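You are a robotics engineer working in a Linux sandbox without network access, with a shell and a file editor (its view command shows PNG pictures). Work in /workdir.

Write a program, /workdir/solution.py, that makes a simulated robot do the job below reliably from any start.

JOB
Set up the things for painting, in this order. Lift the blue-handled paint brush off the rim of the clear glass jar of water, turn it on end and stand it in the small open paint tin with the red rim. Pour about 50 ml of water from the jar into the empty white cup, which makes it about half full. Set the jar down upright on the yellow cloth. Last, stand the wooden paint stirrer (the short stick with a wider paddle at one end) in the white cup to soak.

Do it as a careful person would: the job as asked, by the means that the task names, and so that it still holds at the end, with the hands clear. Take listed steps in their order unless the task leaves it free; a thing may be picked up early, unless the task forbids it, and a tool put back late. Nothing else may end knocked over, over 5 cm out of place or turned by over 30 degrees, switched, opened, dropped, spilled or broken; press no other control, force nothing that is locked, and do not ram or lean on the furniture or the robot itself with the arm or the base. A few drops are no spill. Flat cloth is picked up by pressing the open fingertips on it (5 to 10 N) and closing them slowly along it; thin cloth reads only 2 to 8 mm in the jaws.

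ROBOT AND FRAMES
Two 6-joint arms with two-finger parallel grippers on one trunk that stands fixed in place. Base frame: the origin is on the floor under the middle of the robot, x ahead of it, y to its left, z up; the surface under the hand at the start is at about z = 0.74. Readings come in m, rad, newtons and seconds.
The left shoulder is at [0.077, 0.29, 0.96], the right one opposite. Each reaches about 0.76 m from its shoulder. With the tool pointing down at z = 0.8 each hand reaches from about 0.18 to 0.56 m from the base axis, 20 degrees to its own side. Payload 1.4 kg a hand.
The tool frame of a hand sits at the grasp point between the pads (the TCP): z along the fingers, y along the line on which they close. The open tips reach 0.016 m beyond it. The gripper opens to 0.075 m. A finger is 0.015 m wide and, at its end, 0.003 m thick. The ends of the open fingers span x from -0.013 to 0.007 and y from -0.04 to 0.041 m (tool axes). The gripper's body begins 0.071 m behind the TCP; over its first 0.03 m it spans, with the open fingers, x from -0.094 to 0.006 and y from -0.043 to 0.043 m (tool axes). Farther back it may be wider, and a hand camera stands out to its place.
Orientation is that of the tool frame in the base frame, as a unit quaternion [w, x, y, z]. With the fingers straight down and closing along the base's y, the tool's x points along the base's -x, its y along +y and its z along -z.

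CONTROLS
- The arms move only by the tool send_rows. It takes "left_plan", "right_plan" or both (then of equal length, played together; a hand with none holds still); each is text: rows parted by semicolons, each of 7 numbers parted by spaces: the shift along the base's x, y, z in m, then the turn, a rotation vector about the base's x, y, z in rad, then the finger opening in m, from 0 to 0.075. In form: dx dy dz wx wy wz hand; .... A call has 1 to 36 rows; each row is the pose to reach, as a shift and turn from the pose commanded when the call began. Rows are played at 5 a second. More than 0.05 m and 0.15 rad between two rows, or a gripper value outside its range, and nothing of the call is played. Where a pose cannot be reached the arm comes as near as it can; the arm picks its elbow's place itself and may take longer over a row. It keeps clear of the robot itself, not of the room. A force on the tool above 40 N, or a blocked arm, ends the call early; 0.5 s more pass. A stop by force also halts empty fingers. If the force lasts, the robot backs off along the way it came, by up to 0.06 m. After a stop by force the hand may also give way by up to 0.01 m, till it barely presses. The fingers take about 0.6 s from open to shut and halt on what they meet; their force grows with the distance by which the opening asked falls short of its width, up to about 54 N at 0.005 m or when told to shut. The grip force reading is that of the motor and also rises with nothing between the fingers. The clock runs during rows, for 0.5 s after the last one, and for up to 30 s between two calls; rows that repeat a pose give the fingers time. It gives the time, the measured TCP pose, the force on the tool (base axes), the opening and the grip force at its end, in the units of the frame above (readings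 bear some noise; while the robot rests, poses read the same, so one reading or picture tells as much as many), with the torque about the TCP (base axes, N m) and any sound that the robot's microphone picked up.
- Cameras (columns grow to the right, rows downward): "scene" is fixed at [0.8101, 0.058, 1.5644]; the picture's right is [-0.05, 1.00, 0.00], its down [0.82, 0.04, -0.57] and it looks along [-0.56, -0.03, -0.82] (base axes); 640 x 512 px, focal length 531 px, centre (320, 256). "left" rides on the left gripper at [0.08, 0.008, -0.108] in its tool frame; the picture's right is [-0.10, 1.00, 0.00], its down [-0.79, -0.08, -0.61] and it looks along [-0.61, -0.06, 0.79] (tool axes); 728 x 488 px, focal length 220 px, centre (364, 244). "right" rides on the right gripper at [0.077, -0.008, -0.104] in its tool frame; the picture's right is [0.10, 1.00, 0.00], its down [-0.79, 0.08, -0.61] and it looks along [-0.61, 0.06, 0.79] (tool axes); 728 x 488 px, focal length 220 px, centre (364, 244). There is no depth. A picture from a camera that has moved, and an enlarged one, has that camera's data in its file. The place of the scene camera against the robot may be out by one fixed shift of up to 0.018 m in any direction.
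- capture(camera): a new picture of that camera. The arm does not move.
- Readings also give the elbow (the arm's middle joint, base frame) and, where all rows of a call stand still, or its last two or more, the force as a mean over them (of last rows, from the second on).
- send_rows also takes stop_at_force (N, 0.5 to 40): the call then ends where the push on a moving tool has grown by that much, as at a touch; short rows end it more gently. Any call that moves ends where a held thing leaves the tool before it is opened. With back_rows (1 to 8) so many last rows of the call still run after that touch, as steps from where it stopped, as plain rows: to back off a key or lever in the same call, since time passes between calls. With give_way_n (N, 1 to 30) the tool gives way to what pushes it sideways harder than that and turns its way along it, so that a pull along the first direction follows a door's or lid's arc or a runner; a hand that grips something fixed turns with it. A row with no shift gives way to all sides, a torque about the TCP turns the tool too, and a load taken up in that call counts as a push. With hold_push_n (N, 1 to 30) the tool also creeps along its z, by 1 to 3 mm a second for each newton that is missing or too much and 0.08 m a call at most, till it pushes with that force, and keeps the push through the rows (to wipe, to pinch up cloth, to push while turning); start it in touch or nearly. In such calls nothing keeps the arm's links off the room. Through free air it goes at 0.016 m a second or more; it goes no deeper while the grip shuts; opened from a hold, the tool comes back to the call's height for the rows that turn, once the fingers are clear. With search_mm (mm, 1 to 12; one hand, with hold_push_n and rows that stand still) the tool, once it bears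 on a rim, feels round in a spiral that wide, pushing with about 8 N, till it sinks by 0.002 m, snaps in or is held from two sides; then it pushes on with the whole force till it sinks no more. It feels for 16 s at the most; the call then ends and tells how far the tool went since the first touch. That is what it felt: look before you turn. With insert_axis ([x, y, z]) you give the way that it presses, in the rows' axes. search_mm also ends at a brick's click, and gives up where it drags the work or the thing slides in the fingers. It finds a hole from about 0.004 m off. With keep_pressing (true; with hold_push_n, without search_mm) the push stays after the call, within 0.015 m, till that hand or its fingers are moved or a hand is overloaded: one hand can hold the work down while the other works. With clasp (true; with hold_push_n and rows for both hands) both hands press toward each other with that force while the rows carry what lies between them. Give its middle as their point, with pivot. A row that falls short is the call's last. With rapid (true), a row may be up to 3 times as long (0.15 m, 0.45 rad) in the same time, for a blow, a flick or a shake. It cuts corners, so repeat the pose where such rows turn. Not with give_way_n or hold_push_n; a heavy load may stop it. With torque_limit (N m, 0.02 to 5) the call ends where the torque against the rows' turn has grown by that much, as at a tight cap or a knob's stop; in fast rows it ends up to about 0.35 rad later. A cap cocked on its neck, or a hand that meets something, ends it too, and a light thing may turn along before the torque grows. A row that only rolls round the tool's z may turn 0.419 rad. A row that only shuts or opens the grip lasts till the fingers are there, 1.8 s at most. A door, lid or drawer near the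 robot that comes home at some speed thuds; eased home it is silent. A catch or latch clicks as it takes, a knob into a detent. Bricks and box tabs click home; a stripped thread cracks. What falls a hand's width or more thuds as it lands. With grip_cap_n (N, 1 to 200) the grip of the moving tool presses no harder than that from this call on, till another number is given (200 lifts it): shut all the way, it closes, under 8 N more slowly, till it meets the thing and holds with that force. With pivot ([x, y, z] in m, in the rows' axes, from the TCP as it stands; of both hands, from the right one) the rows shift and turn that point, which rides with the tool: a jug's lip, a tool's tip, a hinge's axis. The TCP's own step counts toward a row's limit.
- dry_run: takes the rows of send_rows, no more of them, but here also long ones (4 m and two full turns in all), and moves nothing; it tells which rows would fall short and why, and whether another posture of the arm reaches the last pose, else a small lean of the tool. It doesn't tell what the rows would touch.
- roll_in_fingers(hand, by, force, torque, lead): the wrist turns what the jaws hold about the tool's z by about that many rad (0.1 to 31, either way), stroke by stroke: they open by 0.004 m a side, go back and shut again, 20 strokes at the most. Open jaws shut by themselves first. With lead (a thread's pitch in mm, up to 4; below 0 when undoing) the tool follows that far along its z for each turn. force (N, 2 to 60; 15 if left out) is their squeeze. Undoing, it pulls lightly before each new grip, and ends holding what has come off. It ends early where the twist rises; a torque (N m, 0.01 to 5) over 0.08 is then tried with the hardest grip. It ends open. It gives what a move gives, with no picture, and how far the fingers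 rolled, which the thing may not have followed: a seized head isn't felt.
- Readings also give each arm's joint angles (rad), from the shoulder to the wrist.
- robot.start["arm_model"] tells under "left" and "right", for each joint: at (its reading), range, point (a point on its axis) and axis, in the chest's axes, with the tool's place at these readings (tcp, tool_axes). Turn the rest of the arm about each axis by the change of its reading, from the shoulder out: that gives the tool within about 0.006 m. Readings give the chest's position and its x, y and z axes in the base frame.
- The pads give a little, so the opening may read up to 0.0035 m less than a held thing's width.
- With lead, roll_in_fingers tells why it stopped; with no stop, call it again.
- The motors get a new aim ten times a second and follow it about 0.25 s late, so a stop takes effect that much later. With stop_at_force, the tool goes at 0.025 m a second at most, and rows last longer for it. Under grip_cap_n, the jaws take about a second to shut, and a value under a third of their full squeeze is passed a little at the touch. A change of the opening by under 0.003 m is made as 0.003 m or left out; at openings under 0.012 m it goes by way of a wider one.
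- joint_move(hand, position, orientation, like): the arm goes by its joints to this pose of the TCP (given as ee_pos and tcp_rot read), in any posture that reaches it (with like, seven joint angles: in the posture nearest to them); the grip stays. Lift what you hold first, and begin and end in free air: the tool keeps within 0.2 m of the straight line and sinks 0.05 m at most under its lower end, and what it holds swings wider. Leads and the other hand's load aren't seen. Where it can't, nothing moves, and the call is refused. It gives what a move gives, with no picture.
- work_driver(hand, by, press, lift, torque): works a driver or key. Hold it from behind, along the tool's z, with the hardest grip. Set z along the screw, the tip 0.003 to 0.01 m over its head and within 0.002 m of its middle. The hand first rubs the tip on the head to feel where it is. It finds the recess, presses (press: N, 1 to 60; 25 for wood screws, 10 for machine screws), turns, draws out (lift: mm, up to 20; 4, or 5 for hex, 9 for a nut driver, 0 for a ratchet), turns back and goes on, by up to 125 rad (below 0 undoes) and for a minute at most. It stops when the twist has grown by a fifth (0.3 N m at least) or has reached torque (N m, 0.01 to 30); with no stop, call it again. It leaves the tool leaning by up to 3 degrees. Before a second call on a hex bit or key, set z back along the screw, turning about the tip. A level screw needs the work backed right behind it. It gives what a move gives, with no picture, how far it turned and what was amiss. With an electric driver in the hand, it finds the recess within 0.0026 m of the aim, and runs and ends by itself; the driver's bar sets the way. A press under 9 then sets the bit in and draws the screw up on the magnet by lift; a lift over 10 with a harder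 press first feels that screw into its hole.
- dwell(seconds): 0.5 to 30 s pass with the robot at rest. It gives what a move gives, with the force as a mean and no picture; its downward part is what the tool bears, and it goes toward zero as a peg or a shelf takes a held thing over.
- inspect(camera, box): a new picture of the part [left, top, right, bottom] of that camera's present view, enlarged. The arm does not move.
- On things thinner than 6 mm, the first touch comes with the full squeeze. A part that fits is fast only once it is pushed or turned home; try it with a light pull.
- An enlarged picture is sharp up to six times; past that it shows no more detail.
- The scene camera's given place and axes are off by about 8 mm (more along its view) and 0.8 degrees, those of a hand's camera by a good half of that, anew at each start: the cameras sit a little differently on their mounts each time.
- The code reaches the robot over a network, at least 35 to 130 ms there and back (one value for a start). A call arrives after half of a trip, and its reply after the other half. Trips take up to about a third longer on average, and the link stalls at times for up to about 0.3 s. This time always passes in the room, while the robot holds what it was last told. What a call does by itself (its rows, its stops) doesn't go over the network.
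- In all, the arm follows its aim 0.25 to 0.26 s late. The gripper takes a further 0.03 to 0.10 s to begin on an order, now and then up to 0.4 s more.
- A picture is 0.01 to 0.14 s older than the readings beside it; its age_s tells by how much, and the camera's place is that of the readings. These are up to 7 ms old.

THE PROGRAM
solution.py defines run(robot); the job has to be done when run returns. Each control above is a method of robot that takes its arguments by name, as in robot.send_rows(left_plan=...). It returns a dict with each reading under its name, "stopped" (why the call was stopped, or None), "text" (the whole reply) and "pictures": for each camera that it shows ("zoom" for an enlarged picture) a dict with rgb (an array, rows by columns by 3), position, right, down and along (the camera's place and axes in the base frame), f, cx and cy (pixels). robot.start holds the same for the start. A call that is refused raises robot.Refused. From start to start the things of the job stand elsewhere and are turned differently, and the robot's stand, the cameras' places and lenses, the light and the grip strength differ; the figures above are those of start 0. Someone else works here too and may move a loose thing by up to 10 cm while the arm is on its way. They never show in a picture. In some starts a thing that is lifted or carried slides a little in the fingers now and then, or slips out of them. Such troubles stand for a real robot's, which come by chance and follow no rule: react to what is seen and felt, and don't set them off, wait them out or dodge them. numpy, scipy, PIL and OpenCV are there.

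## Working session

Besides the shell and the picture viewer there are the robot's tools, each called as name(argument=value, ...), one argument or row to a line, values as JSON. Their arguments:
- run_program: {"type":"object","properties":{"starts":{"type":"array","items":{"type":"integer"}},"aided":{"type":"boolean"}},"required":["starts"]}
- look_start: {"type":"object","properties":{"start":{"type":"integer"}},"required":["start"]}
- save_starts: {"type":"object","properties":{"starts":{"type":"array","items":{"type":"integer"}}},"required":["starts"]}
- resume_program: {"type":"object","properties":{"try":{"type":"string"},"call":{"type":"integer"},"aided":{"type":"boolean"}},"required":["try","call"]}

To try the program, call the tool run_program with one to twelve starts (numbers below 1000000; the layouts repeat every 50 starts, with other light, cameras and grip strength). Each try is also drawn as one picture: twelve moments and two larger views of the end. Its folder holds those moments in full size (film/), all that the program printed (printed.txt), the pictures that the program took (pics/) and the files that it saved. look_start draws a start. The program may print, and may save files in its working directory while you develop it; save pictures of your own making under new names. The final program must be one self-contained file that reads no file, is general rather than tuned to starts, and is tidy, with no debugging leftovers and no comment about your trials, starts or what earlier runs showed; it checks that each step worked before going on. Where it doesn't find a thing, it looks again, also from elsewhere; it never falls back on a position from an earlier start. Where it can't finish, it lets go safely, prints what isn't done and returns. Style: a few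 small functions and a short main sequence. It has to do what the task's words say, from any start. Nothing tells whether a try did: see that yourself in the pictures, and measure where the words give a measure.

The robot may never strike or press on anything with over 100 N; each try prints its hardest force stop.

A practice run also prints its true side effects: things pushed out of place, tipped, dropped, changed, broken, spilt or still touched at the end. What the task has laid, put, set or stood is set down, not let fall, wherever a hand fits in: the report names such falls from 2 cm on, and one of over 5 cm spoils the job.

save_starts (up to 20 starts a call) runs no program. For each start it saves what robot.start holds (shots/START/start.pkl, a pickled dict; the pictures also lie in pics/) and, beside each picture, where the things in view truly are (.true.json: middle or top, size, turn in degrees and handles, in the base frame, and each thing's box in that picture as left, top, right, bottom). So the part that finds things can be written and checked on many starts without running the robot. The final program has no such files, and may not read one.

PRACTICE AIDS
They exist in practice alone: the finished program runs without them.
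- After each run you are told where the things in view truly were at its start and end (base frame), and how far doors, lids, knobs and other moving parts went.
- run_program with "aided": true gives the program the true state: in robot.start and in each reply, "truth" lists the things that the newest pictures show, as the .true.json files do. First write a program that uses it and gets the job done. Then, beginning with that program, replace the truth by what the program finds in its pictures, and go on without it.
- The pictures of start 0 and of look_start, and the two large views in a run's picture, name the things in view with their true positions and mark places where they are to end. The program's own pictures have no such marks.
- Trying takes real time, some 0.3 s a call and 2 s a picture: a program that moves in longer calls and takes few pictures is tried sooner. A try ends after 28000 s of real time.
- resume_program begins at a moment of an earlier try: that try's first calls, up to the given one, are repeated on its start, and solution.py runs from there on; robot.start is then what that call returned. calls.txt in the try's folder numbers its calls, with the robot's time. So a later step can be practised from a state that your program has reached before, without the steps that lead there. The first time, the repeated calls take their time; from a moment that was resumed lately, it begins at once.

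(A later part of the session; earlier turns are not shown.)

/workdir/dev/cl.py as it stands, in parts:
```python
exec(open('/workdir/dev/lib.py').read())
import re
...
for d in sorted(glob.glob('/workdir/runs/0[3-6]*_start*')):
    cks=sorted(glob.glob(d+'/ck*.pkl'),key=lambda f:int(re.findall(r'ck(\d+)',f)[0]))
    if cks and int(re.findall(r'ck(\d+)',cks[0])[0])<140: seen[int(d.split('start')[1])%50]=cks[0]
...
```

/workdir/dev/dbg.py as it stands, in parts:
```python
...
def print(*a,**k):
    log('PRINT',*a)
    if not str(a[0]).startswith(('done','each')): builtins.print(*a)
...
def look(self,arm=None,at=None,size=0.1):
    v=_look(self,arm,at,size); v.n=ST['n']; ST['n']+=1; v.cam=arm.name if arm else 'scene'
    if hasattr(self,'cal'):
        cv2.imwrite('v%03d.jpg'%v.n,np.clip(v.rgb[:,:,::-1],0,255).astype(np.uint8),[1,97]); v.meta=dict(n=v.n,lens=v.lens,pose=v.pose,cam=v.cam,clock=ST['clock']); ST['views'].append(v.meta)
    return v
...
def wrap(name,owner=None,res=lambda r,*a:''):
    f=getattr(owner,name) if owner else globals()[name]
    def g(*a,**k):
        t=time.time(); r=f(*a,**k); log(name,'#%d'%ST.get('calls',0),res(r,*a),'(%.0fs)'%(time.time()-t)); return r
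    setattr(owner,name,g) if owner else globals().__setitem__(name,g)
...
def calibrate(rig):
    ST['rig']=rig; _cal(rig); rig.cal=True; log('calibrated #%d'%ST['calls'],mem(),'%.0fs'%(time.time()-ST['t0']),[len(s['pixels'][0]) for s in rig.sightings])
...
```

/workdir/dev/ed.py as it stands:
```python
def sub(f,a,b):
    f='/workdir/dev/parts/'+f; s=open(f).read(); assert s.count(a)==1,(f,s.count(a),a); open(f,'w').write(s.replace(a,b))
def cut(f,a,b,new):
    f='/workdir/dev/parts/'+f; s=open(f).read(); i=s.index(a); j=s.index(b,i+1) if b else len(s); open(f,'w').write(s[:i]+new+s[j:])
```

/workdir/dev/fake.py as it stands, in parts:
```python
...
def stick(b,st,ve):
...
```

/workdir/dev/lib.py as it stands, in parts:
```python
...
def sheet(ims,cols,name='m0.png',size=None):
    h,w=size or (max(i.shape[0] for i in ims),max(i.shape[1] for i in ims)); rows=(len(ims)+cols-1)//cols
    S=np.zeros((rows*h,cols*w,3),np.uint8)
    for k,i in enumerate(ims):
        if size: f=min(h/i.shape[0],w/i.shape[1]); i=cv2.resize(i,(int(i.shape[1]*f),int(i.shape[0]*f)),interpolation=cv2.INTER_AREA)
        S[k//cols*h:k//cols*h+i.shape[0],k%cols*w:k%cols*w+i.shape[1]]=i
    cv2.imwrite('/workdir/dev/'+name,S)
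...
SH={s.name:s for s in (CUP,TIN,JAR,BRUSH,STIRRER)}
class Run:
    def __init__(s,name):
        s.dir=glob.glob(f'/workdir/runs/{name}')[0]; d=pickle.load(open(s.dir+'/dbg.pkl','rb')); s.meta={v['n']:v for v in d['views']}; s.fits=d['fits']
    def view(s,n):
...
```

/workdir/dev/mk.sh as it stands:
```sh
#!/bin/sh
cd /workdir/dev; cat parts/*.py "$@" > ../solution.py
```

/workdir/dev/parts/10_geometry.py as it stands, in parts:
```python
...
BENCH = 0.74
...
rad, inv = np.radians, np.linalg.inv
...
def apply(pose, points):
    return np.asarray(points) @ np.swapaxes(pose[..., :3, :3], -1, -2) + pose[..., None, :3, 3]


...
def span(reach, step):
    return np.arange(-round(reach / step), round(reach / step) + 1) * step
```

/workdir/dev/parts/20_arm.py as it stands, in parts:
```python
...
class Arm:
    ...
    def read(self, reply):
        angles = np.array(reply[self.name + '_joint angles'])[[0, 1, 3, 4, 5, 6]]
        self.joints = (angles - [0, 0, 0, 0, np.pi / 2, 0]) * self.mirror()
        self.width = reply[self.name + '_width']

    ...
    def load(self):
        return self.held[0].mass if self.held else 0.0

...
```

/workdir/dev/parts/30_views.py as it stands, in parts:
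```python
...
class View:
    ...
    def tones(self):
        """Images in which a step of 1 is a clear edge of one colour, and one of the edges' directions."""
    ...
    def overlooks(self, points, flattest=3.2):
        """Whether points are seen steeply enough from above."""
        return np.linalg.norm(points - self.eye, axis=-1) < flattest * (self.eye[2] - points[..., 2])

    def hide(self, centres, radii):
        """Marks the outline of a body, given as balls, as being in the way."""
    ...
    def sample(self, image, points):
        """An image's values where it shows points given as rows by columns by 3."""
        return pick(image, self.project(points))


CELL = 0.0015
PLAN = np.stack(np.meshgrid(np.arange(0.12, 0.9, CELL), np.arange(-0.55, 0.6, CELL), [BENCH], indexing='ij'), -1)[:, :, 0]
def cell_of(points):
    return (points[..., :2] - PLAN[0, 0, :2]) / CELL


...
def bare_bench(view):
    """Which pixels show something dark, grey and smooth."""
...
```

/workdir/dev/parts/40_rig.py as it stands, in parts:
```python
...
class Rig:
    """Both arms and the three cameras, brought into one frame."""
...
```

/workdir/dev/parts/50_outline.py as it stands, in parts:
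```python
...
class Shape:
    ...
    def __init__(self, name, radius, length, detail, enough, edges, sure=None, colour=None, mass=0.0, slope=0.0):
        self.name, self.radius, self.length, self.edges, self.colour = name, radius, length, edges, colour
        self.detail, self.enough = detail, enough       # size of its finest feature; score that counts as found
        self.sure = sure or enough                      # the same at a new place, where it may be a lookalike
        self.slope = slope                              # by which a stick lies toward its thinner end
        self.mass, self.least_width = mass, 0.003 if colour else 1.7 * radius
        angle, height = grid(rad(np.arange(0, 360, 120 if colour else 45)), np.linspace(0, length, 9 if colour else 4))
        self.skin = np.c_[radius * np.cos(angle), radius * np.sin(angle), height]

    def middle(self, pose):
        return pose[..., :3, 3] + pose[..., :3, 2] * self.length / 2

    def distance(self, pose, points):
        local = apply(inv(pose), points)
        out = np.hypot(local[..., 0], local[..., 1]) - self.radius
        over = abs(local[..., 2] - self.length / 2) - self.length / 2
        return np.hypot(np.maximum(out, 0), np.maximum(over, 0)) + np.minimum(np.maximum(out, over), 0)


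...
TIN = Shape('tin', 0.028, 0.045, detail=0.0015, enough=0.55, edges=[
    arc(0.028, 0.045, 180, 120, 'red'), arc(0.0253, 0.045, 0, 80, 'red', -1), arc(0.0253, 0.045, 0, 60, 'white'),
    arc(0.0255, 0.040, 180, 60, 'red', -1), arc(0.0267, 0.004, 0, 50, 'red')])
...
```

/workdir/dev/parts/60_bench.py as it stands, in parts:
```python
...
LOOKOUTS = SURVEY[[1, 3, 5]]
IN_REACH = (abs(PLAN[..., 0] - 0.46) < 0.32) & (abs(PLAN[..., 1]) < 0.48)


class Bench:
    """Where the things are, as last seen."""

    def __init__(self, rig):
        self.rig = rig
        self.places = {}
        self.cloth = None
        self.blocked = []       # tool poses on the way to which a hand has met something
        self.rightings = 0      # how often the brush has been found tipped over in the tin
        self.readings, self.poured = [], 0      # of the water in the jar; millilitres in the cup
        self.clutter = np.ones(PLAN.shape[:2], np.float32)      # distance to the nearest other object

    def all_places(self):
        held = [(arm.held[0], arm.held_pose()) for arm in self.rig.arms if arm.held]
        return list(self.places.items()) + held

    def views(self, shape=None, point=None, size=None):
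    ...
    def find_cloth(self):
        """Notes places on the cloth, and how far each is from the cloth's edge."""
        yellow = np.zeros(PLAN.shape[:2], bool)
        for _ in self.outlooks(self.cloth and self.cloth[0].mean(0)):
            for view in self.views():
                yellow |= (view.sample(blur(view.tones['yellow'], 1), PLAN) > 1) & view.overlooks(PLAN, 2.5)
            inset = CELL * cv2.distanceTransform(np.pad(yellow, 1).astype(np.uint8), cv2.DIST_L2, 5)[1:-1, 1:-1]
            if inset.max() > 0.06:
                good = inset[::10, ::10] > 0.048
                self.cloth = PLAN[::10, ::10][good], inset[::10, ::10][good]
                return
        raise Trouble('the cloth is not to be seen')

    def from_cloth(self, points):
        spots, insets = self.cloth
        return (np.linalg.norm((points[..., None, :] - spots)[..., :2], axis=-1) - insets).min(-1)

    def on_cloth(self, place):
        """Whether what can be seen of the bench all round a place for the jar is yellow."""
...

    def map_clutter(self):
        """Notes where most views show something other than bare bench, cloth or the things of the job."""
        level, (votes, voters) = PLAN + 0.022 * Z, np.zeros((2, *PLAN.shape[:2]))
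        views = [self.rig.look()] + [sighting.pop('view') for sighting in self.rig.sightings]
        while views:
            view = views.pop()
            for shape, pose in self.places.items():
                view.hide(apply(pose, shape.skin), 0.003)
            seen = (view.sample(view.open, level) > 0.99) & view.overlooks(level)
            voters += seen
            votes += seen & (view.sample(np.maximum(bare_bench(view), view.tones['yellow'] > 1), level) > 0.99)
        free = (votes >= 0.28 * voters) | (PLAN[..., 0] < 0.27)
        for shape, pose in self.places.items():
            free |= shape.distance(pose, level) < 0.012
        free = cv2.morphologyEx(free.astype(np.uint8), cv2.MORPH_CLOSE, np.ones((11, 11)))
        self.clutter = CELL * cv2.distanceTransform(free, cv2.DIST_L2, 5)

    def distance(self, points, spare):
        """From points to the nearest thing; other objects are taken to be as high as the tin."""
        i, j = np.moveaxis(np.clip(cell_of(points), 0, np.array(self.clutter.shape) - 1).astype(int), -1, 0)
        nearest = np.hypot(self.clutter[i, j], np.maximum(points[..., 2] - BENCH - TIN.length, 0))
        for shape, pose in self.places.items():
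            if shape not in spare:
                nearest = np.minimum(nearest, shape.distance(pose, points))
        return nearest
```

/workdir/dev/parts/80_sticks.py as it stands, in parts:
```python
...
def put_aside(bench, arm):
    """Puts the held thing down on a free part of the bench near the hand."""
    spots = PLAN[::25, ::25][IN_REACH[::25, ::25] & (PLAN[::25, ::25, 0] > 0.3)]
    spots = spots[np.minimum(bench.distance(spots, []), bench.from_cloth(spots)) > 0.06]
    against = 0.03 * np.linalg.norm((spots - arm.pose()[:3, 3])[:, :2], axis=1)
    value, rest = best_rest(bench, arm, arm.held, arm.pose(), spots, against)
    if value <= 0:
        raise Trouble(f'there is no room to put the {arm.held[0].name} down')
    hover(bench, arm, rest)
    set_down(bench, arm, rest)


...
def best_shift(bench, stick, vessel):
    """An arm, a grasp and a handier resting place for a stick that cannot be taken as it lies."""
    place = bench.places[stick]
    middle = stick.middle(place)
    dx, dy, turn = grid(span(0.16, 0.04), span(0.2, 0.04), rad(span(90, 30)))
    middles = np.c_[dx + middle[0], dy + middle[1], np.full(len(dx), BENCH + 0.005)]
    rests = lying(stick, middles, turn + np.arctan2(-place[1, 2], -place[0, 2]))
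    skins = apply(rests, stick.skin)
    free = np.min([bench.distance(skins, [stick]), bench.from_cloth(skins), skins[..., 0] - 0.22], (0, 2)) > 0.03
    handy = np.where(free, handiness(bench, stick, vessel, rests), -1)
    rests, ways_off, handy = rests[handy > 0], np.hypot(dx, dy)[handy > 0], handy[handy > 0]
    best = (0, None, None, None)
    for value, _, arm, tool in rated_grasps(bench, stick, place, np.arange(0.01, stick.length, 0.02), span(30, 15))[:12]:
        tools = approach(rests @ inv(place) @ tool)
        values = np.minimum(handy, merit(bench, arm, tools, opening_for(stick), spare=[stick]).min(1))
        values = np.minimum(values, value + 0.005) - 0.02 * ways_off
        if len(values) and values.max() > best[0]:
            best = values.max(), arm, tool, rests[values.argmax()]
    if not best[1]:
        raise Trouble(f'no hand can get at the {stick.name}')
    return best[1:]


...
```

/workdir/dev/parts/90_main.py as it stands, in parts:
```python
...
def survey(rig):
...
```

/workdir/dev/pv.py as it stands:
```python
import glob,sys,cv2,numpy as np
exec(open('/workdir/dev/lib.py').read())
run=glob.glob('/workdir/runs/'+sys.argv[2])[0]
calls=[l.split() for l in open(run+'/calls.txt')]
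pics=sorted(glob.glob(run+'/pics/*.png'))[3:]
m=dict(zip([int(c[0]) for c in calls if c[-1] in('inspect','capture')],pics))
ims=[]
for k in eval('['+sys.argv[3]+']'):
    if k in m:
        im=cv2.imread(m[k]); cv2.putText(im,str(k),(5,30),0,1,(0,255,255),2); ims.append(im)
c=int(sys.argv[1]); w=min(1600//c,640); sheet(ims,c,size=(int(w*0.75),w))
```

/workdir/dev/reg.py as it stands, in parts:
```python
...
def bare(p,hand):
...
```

View /workdir/dev/m0.png

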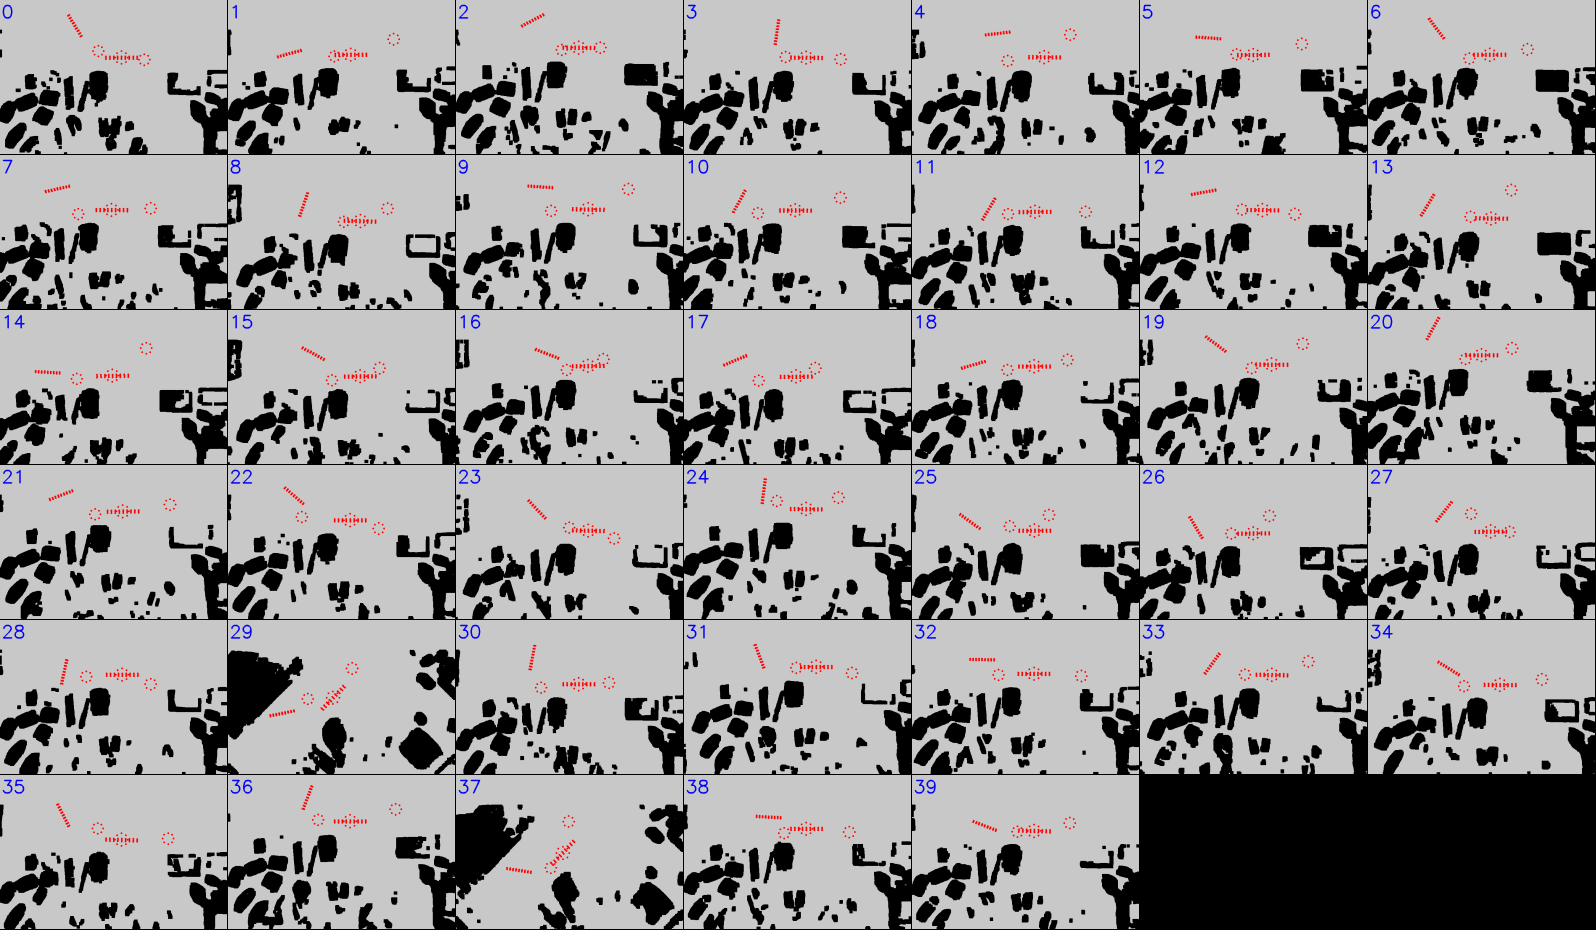

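```bash
cd /workdir/dev; sed -n 165,222p ../runs/062_start48/calls.txt | awk '{printf "%s:%s:%s ",$1,$2,substr($4,1,4)}'; python3 pv.py 4 062_start48 '*range(178,212)'
```

```text
165:196.2:capt 166:196.3:capt 167:196.4:capt 168:202.8:send 169:202.9:insp 170:203.1:insp 171:203.2:insp 172:205.5:send 173:206.5:send 174:207.5:send 175:207.6:insp 176:207.7:insp 177:207.8:insp 178:210.2:send 179:211.2:send 180:213.0:send 181:214.8:send 182:214.9:insp 183:215.0:insp 184:215.1:insp 185:221.0:send 186:225.8:send 187:225.9:insp 188:226.0:insp 189:226.1:insp 190:227.8:send 191:227.9:insp 192:228.0:insp 193:228.1:insp 194:229.8:insp 195:229.9:insp 196:230.0:insp 197:235.4:send 198:235.5:insp 199:235.6:insp 200:235.7:insp 201:236.9:insp 202:237.0:insp 203:237.1:insp 204:237.6:insp 205:237.7:insp 206:237.8:insp 207:239.5:send 208:245.3:send 209:247.9:dwel 210:252.7:send 211:255.2:send 212:255.3:insp 213:255.4:insp 214:255.5:insp 215:255.8:insp 216:255.9:insp 217:256.0:insp 218:256.8:capt 219:256.9:capt 220:257.0:capt 221:264.4:send 222:264.5:insp 
```

View /workdir/dev/m0.png

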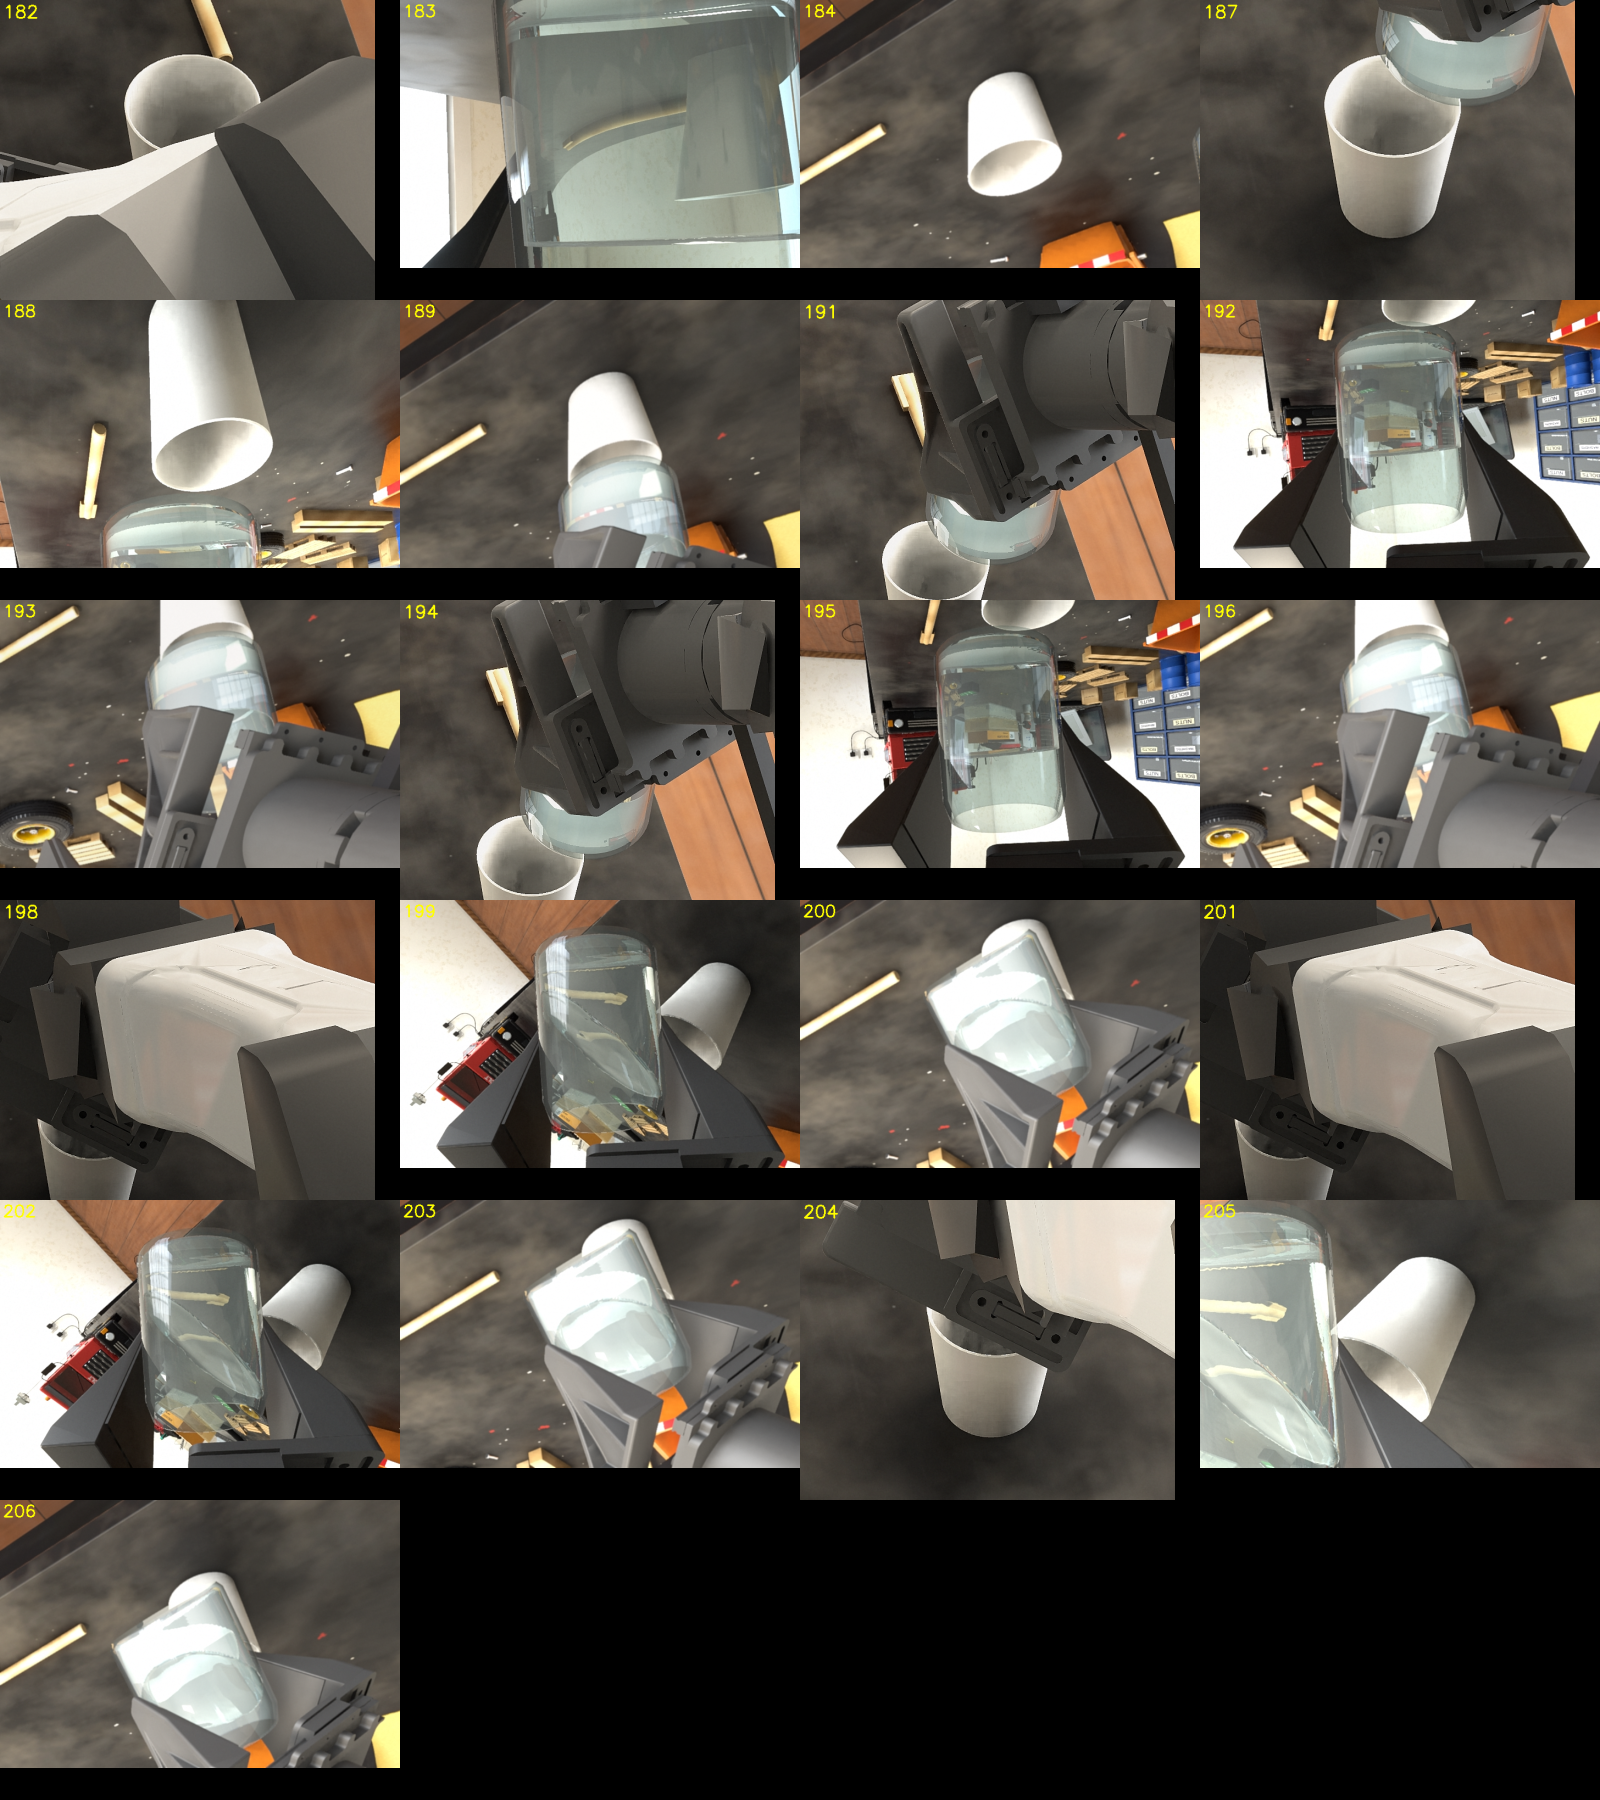

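```bash
cd /workdir/dev; python3 - <<'E'
from ed import *
sub('50_outline.py',"0.003 if colour else 1.7 * radius","0.0016 if colour else 1.7 * radius")
sub('60_bench.py','''        self.clutter = np.ones(PLAN.shape[:2], np.float32)      # distance to the nearest other object
''','''        self.clutter = np.ones(PLAN.shape[:2], np.float32)      # distance to the nearest other object
        self.inland = np.ones(PLAN.shape[:2], np.float32)       # distance to the bench's near edge
''')
sub('60_bench.py','''    def from_cloth(self, points):
        spots, insets = self.cloth
        return (np.linalg.norm((points[..., None, :] - spots)[..., :2], axis=-1) - insets).min(-1)

''','')
cut('60_bench.py','    def map_clutter(self):','    def distance(self','''    def bare_votes(self):
        """For each place, how many views show bare bench or cloth there, and how many show it at all."""
        votes, voters = np.zeros((2, *PLAN.shape[:2]))
        views = [self.rig.look()] + [sighting.pop('view') for sighting in self.rig.sightings]
        while views:
            view = views.pop()
            for shape, pose in self.places.items():
                view.hide(apply(pose, shape.skin), 0.003)
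            seen = (view.sample(view.open, LOW_LEVEL) > 0.99) & view.overlooks(LOW_LEVEL)
            voters += seen
            votes += seen & (view.sample(np.maximum(bare_bench(view), view.tones['yellow'] > 1), LOW_LEVEL) > 0.99)
        return votes, voters

    def map_clutter(self):
        """Notes where the bench begins, and where most views show something on it other than the things of the job."""
        votes, voters = self.bare_votes()
        self.inland = inset_of(from_edge_on((votes > 0.5 * voters) & (PLAN[..., 0] > 0.22)))
        free = (votes >= 0.28 * voters) | (PLAN[..., 0] < 0.27) | (self.inland < 0.01)
        for shape, pose in self.places.items():
            free |= shape.distance(pose, LOW_LEVEL) < 0.012
        self.clutter = inset_of(cv2.morphologyEx(free.astype(np.uint8), cv2.MORPH_CLOSE, np.ones((11, 11))))

''')
cut('60_bench.py','    def distance(self',None,'''    def distance(self, points, spare):
        """From points to the nearest thing; other objects are taken to be as high as the tin."""
        nearest = np.hypot(self.clutter[index_of(points)], np.maximum(points[..., 2] - BENCH - TIN.length, 0))
        for shape, pose in self.places.items():
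            if shape not in spare:
                nearest = np.minimum(nearest, shape.distance(pose, points))
        return nearest

    def vacancy(self, points, spare):
        """From points on the bench to the nearest thing, the cloth or the bench's edge."""
        spots, insets = self.cloth
        from_cloth = (np.linalg.norm((points[..., None, :] - spots)[..., :2], axis=-1) - insets).min(-1)
        return np.min([self.distance(points, spare), from_cloth, self.inland[index_of(points)]], 0)


''')
sub('60_bench.py','''IN_REACH = (abs(PLAN[..., 0] - 0.46) < 0.32) & (abs(PLAN[..., 1]) < 0.48)
''','''IN_REACH = (abs(PLAN[..., 0] - 0.46) < 0.32) & (abs(PLAN[..., 1]) < 0.48)
LOW_LEVEL = PLAN + 0.022 * Z    # what stays under this is no obstacle


def index_of(points):
    return tuple(np.moveaxis(np.clip(cell_of(points), 0, np.array(PLAN.shape[:2]) - 1).astype(int), -1, 0))


def inset_of(area):
    """How far each place of the plan lies inside an area."""
    return CELL * cv2.distanceTransform(area.astype(np.uint8), cv2.DIST_L2, 5)


def from_edge_on(bare):
    """The largest patch of bare bench, rounded out, with all that lies behind it as seen from the robot."""
    outline = max(cv2.findContours(bare.astype(np.uint8), cv2.RETR_EXTERNAL, cv2.CHAIN_APPROX_SIMPLE)[0], key=cv2.contourArea)
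    behind = outline + 4 * (outline - cell_of(np.zeros(2))[::-1])
    return cv2.fillConvexPoly(np.zeros(bare.shape, np.uint8), cv2.convexHull(np.vstack([outline, behind]).astype(np.int32)), 1)
''')
sub('60_bench.py',"inset = CELL * cv2.distanceTransform(np.pad(yellow, 1).astype(np.uint8), cv2.DIST_L2, 5)[1:-1, 1:-1]","inset = inset_of(np.pad(yellow, 1))[1:-1, 1:-1]")
sub('80_sticks.py',"spots = spots[np.minimum(bench.distance(spots, []), bench.from_cloth(spots)) > 0.06]","spots = spots[bench.vacancy(spots, []) > 0.06]")
sub('80_sticks.py','''    skins = apply(rests, stick.skin)
    free = np.min([bench.distance(skins, [stick]), bench.from_cloth(skins), skins[..., 0] - 0.22], (0, 2)) > 0.03
''','''    free = bench.vacancy(apply(rests, stick.skin), [stick]).min(1) > 0.03
''')
E
grep -n "from_cloth\|cell_of" parts/*.py dbg.py fake.py | cut -c1-120
cat >> dbg.py <<'E'
_bv=Bench.bare_votes
def bare_votes(self):
    r=_bv(self); np.savez_compressed('votes.npz',votes=r[0].astype(np.uint8),voters=r[1].astype(np.uint8)); return r
Bench.bare_votes=bare_votes
wrap('best_shift',None,lambda r,b,s,v:(r[0].name,'back',(s.length-(inv(b.places[s])@r[1])[2,3])*1e3,s.middle(r[2])*1e3))
E
cat > x_s.py <<'E'


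def experiment(robot):
    rig=Rig(robot); calibrate(rig); survey(rig)
E
./mk.sh dbg.py x_s.py
```

```text
parts/30_views.py:88:def cell_of(points):
parts/60_bench.py:10:    return tuple(np.moveaxis(np.clip(cell_of(points), 0, np.array(PLAN.shape[:2]) - 1).astype(int),
parts/60_bench.py:21:    behind = outline + 4 * (outline - cell_of(np.zeros(2))[::-1])
parts/60_bench.py:190:        from_cloth = (np.linalg.norm((points[..., None, :] - spots)[..., :2], axis=-1) - insets).m
parts/60_bench.py:191:        return np.min([self.distance(points, spare), from_cloth, self.inland[index_of(points)]], 0
```

run_program(
  starts=[48,29,40,49],
  aided=true,
)

```text
start 48: the program ran to its end; ended at 136 s after 106 calls; force stops 0; side effects: none; picture: runs/064_start48/film.png
truly, at the start (base frame, m): paint brush middle [0.52, 0.055, 0.83], turned -45.0 degrees; paint pot middle [0.375, 0.081, 0.763], turned 81.0 degrees; water jar middle [0.52, 0.053, 0.782], turned -45.0 degrees; mixing cup middle [0.511, -0.099, 0.77], turned 94.0 degrees; yellow duster middle [0.648, 0.232, 0.74], its own corners [[0.504, 0.235, 0.741], [0.64, 0.092, 0.741], [0.785, 0.228, 0.742], [0.65, 0.371, 0.741]], 100% lying open; paint stirrer middle [0.583, -0.21, 0.744], turned -41.0 degrees; stray screw middle [0.262, 0.394, 0.742], turned -66.0 degrees; spare floor panel middle [0.385, 0.385, 0.744], turned -45.0 degrees
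truly, at the end (base frame, m): paint brush middle [0.52, 0.055, 0.83], turned -45.0 degrees; paint pot middle [0.375, 0.081, 0.763], turned 81.0 degrees; water jar middle [0.52, 0.053, 0.782], turned -45.0 degrees; mixing cup middle [0.511, -0.099, 0.77], turned 94.0 degrees; yellow duster middle [0.648, 0.232, 0.74], its own corners [[0.504, 0.235, 0.741], [0.64, 0.092, 0.741], [0.785, 0.228, 0.742], [0.65, 0.371, 0.741]], 100% lying open; paint stirrer middle [0.583, -0.21, 0.744], turned -41.0 degrees; spare floor panel middle [0.385, 0.385, 0.744], turned -45.0 degrees; stray screw middle [0.407, 0.272, 0.742], turned 10.0 degrees; loading ramp middle [0.207, 0.528, 0.746], turned -45.0 degrees; plywood bracket blank middle [0.332, 0.552, 0.742], turned -58.0 degrees; sanding block middle [0.435, 0.527, 0.753], turned 43.0 degrees
truly, parts that move: drill switch turns from 0 (shut) to 24 (open) degrees: -0 at the start, -0 to -0 on the way, -0 at the end

start 29: the program ran to its end; ended at 155 s after 117 calls; force stops 0; side effects: none; picture: runs/064_start29/film.png
truly, at the start (base frame, m): paint brush middle [0.52, -0.016, 0.83], turned -45.0 degrees; paint pot middle [0.37, 0.079, 0.763], turned -39.0 degrees; water jar middle [0.52, -0.017, 0.782], turned -45.0 degrees; mixing cup middle [0.525, -0.144, 0.77], turned 130.0 degrees; yellow duster middle [0.648, 0.162, 0.74], its own corners [[0.504, 0.165, 0.741], [0.64, 0.021, 0.741], [0.785, 0.157, 0.742], [0.649, 0.301, 0.741]], 100% lying open; paint stirrer middle [0.599, -0.276, 0.744], turned -78.0 degrees; spare floor panel middle [0.385, 0.315, 0.744], turned -45.0 degrees
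truly, at the end (base frame, m): paint brush middle [0.52, -0.016, 0.83], turned -45.0 degrees; paint pot middle [0.37, 0.079, 0.763], turned -39.0 degrees; water jar middle [0.52, -0.017, 0.782], turned -45.0 degrees; mixing cup middle [0.525, -0.144, 0.77], turned 130.0 degrees; yellow duster middle [0.648, 0.162, 0.74], its own corners [[0.504, 0.165, 0.741], [0.64, 0.021, 0.741], [0.785, 0.157, 0.742], [0.649, 0.301, 0.741]], 100% lying open; paint stirrer middle [0.599, -0.276, 0.744], turned -78.0 degrees; stray screw middle [0.407, 0.202, 0.742], turned 10.0 degrees; spare floor panel middle [0.385, 0.315, 0.744], turned -45.0 degrees; sanding block middle [0.435, 0.456, 0.753], turned 43.0 degrees; plywood bracket blank middle [0.332, 0.481, 0.742], turned -58.0 degrees; loading ramp middle [0.207, 0.458, 0.746], turned -45.0 degrees; red bracket blank middle [0.307, 0.559, 0.742], turned -21.0 degrees; paint pot lid middle [0.64, 0.449, 0.742], turned -45.0 degrees; white bracket blank middle [0.23, 0.583, 0.742], turned -45.0 degrees; tail light board middle [0.746, 0.28, 0.747], turned -45.0 degrees
truly, parts that move: drill switch turns from 0 (shut) to 24 (open) degrees: -0 at the start, -0 to -0 on the way, -0 at the end; drill chuck turns from 0 (shut) to 360 (open) degrees: 0 at the start, 0 to 0 on the way, 0 at the end; charger start button slides from 0 (shut) to 2 (open) mm: -0 at the start, -0 to -0 on the way, -0 at the end; drill feed handle slides from 0 (shut) to 30 (open) mm: -0 at the start, -0 to -0 on the way, -0 at the end

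start 40: the program ran to its end; ended at 137 s after 103 calls; force stops 0; side effects: none; picture: runs/064_start40/film.png
truly, at the start (base frame, m): paint brush middle [0.506, -0.029, 0.83], turned -90.0 degrees; paint pot middle [0.53, 0.224, 0.763], turned -148.0 degrees; water jar middle [0.505, -0.03, 0.782], turned -90.0 degrees; mixing cup middle [0.431, -0.145, 0.77], turned -165.0 degrees; yellow duster middle [0.723, 0.006, 0.74], its own corners [[0.623, 0.11, 0.741], [0.617, -0.088, 0.741], [0.816, -0.094, 0.742], [0.822, 0.103, 0.741]], 100% lying open; paint stirrer middle [0.362, -0.346, 0.744], turned 12.0 degrees; stray screw middle [0.582, -0.207, 0.742], turned -106.0 degrees; model skip middle [0.63, -0.145, 0.763], turned 0.0 degrees; stray screw middle [0.591, -0.331, 0.742], turned 20.0 degrees
truly, at the end (base frame, m): paint brush middle [0.506, -0.029, 0.83], turned -90.0 degrees; paint pot middle [0.53, 0.224, 0.763], turned -148.0 degrees; water jar middle [0.505, -0.03, 0.782], turned -90.0 degrees; mixing cup middle [0.431, -0.145, 0.77], turned -165.0 degrees; yellow duster middle [0.723, 0.006, 0.74], its own corners [[0.623, 0.11, 0.741], [0.617, -0.088, 0.741], [0.816, -0.094, 0.742], [0.822, 0.103, 0.741]], 100% lying open; paint stirrer middle [0.362, -0.346, 0.744], turned 12.0 degrees; near cab door middle [0.325, -0.695, 0.899], turned to 0.0 degrees (shut 0.0, open 80.0)
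truly, parts that move: near cab door turns from 0 (shut) to 80 (open) degrees: 0 at the start, 0 to 0 on the way, 0 at the end

start 49: the program ran to its end; ended at 139 s after 102 calls; force stops 0; side effects: none; picture: runs/064_start49/film.png
truly, at the start (base frame, m): paint brush middle [0.356, 0.071, 0.83], turned -90.0 degrees; paint pot middle [0.38, 0.327, 0.763], turned 73.0 degrees; water jar middle [0.355, 0.07, 0.782], turned -90.0 degrees; mixing cup middle [0.353, -0.01, 0.77], turned -169.0 degrees; yellow duster middle [0.573, 0.106, 0.74], its own corners [[0.473, 0.21, 0.741], [0.467, 0.012, 0.741], [0.666, 0.006, 0.742], [0.672, 0.203, 0.741]], 100% lying open; paint stirrer middle [0.289, -0.143, 0.744], turned 19.0 degrees; model skip middle [0.48, -0.045, 0.763], turned 0.0 degrees; model timber middle [0.535, -0.188, 0.747], turned -85.0 degrees; spare wheel middle [0.47, -0.295, 0.751], turned -90.0 degrees; model timber middle [0.56, -0.125, 0.747], turned -104.0 degrees; spare floor panel middle [0.495, 0.4, 0.744], turned -90.0 degrees; model timber middle [0.55, -0.21, 0.747], turned -86.0 degrees; cup of nuts middle [0.605, -0.035, 0.77], turned -90.0 degrees
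truly, at the end (base frame, m): paint brush middle [0.356, 0.071, 0.83], turned -90.0 degrees; paint pot middle [0.38, 0.327, 0.763], turned 73.0 degrees; water jar middle [0.355, 0.07, 0.782], turned -90.0 degrees; mixing cup middle [0.353, -0.01, 0.77], turned -169.0 degrees; yellow duster middle [0.573, 0.106, 0.74], its own corners [[0.473, 0.21, 0.741], [0.467, 0.012, 0.741], [0.666, 0.006, 0.742], [0.672, 0.203, 0.741]], 100% lying open; paint stirrer middle [0.289, -0.143, 0.744], turned 19.0 degrees; far cab door middle [0.349, -0.595, 0.899], turned to 0.0 degrees (shut 0.0, open 80.0); spare wheel middle [0.47, -0.295, 0.751], turned -90.0 degrees; green battery middle [0.48, -0.4, 0.75], turned -86.0 degrees; model truck middle [0.262, -0.807, 0.885], turned -90.0 degrees; spare floor panel middle [0.495, 0.4, 0.744], turned -90.0 degrees; model timber middle [0.535, -0.188, 0.747], turned -85.0 degrees; model timber middle [0.55, -0.21, 0.747], turned -86.0 degrees
truly, parts that move: far cab door turns from 0 (shut) to 80 (open) degrees: 0 at the start, 0 to 0 on the way, 0 at the end; near cab door turns from 0 (shut) to 80 (open) degrees: 0 at the start, 0 to 0 on the way, 0 at the end
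```

```bash
cd /workdir/dev; ./mk.sh; cat > cl2.py <<'E'
exec(open('/workdir/dev/lib.py').read())
ims=[]
for d in sorted(glob.glob('/workdir/runs/'+sys.argv[1])):
    z=np.load(d+'/votes.npz'); votes,voters=z['votes'].astype(float),z['voters'].astype(float)
    c=pickle.load(open(sorted(glob.glob(d+'/ck*.pkl'))[0],'rb')); b=Bench(None); b.places={SH[k]:p for k,p in c['places'].items()}
    b.bare_votes=lambda:(votes,voters); b.map_clutter()
    a=cv2.cvtColor((255*votes/np.maximum(voters,1)).astype(np.uint8),cv2.COLOR_GRAY2BGR); a[voters==0]=(90,0,0)
    im=cv2.cvtColor(((b.clutter>0)*200).astype(np.uint8),cv2.COLOR_GRAY2BGR); im[(b.inland==0)&(b.clutter>0)]=(255,200,150)
    for n,p in c['places'].items():
        for u in cell_of(apply(p,SH[n].skin)): cv2.circle(im,(int(u[1]),int(u[0])),3,(0,0,255),-1)
    cv2.putText(im,d.split('start')[1],(5,60),0,2,(255,0,0),4); ims+=[a,im]
sheet(ims,4,size=(272,400))
E
python3 cl2.py '064*'
```

```text
(no output)
```

View /workdir/dev/m0.png

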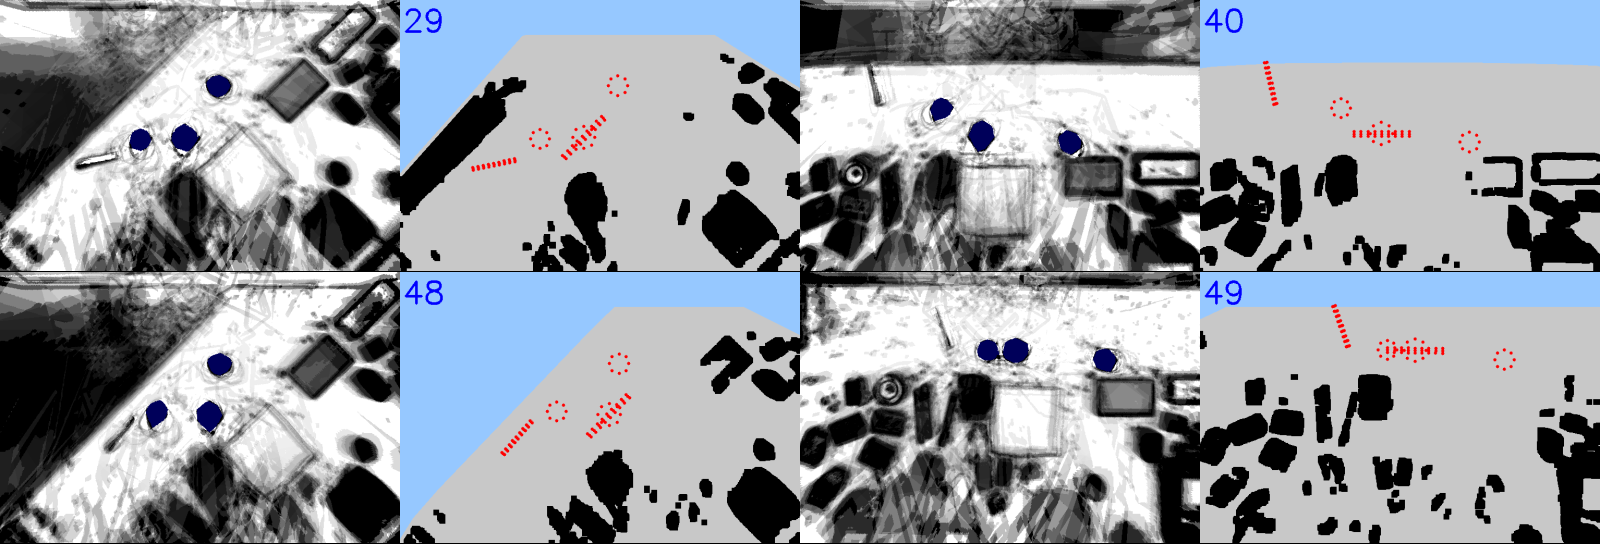

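```bash
cd /workdir/dev; python3 - <<'E'
from ed import *
cut('60_bench.py','def from_edge_on(','class Bench','''def behind_edge(bare):
    """How far each place lies behind the bench's near edge, the straight line at which it turns bare."""
    best, inland = 0.15, np.ones(bare.shape)
    for heading in rad(span(60, 1)):
        depth = PLAN[..., :2] @ [np.cos(heading), np.sin(heading)]
        strips = np.clip(depth / 0.005, 0, 80).astype(int).ravel()
        share = np.bincount(strips, bare.ravel(), 81) / np.maximum(np.bincount(strips, minlength=81), 1)
        length = np.bincount(strips, minlength=81) * CELL ** 2 / 0.005
        for strip in range(7, 74):
            step = (share[strip:strip + 6].mean() - share[strip - 6:strip].mean()) * length[strip - 6:strip + 6].min()
            if step > best:
                best, inland = step, depth - 0.005 * strip
                print('edge',np.degrees(heading),strip*5,step) if 0 else 0
    return np.minimum(inland, PLAN[..., 0] - 0.22)


''')
sub('60_bench.py',"self.inland = inset_of(from_edge_on((votes > 0.5 * voters) & (PLAN[..., 0] > 0.22)))","self.inland = behind_edge(votes / np.maximum(voters, 1))")
E
cat > cl3.py <<'E'
exec(open('/workdir/dev/lib.py').read())
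for d in sorted(glob.glob('/workdir/runs/'+sys.argv[1])):
    z=np.load(d+'/votes.npz'); bare=z['votes']/np.maximum(z['voters'],1); R=[]
    for heading in rad(span(60,1)):
        depth = PLAN[::2,::2, :2] @ [np.cos(heading), np.sin(heading)]
        strips = np.clip(depth / 0.005, 0, 80).astype(int).ravel()
        n=np.bincount(strips, minlength=81); share = np.bincount(strips, bare[::2,::2].ravel(), 81) / np.maximum(n, 1)
        length = n * 4*CELL ** 2 / 0.005
        for strip in range(7, 74): R.append(((share[strip:strip + 6].mean() - share[strip - 6:strip].mean()) * length[strip - 6:strip + 6].min(),np.degrees(heading),strip*5))
    R=np.array(sorted(R,reverse=True)); out=[]
    while len(out)<4:
        out.append(R[0]); R=R[(abs(R[:,1]-R[0,1])>14)|(abs(R[:,2]-R[0,2])>70)]
    print(d[-2:],*out)
E
python3 cl3.py '064*'
```

```text
29 [  0.41  44.   170.  ] [ 0.26 50.   95.  ] [  0.26  -1.   160.  ] [  0.18 -12.   365.  ]
40 [  0.63   1.   305.  ] [  0.16 -59.   125.  ] [  0.15  48.   355.  ] [  0.15 -54.   200.  ]
48 [  0.47  46.   210.  ] [  0.23  52.   135.  ] [  0.19  38.   285.  ] [ 0.16 60.   55.  ]
49 [  0.55  -1.   165.  ] [  0.22   9.   240.  ] [  0.16  36.   355.  ] [  0.15 -55.    35.  ]
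```

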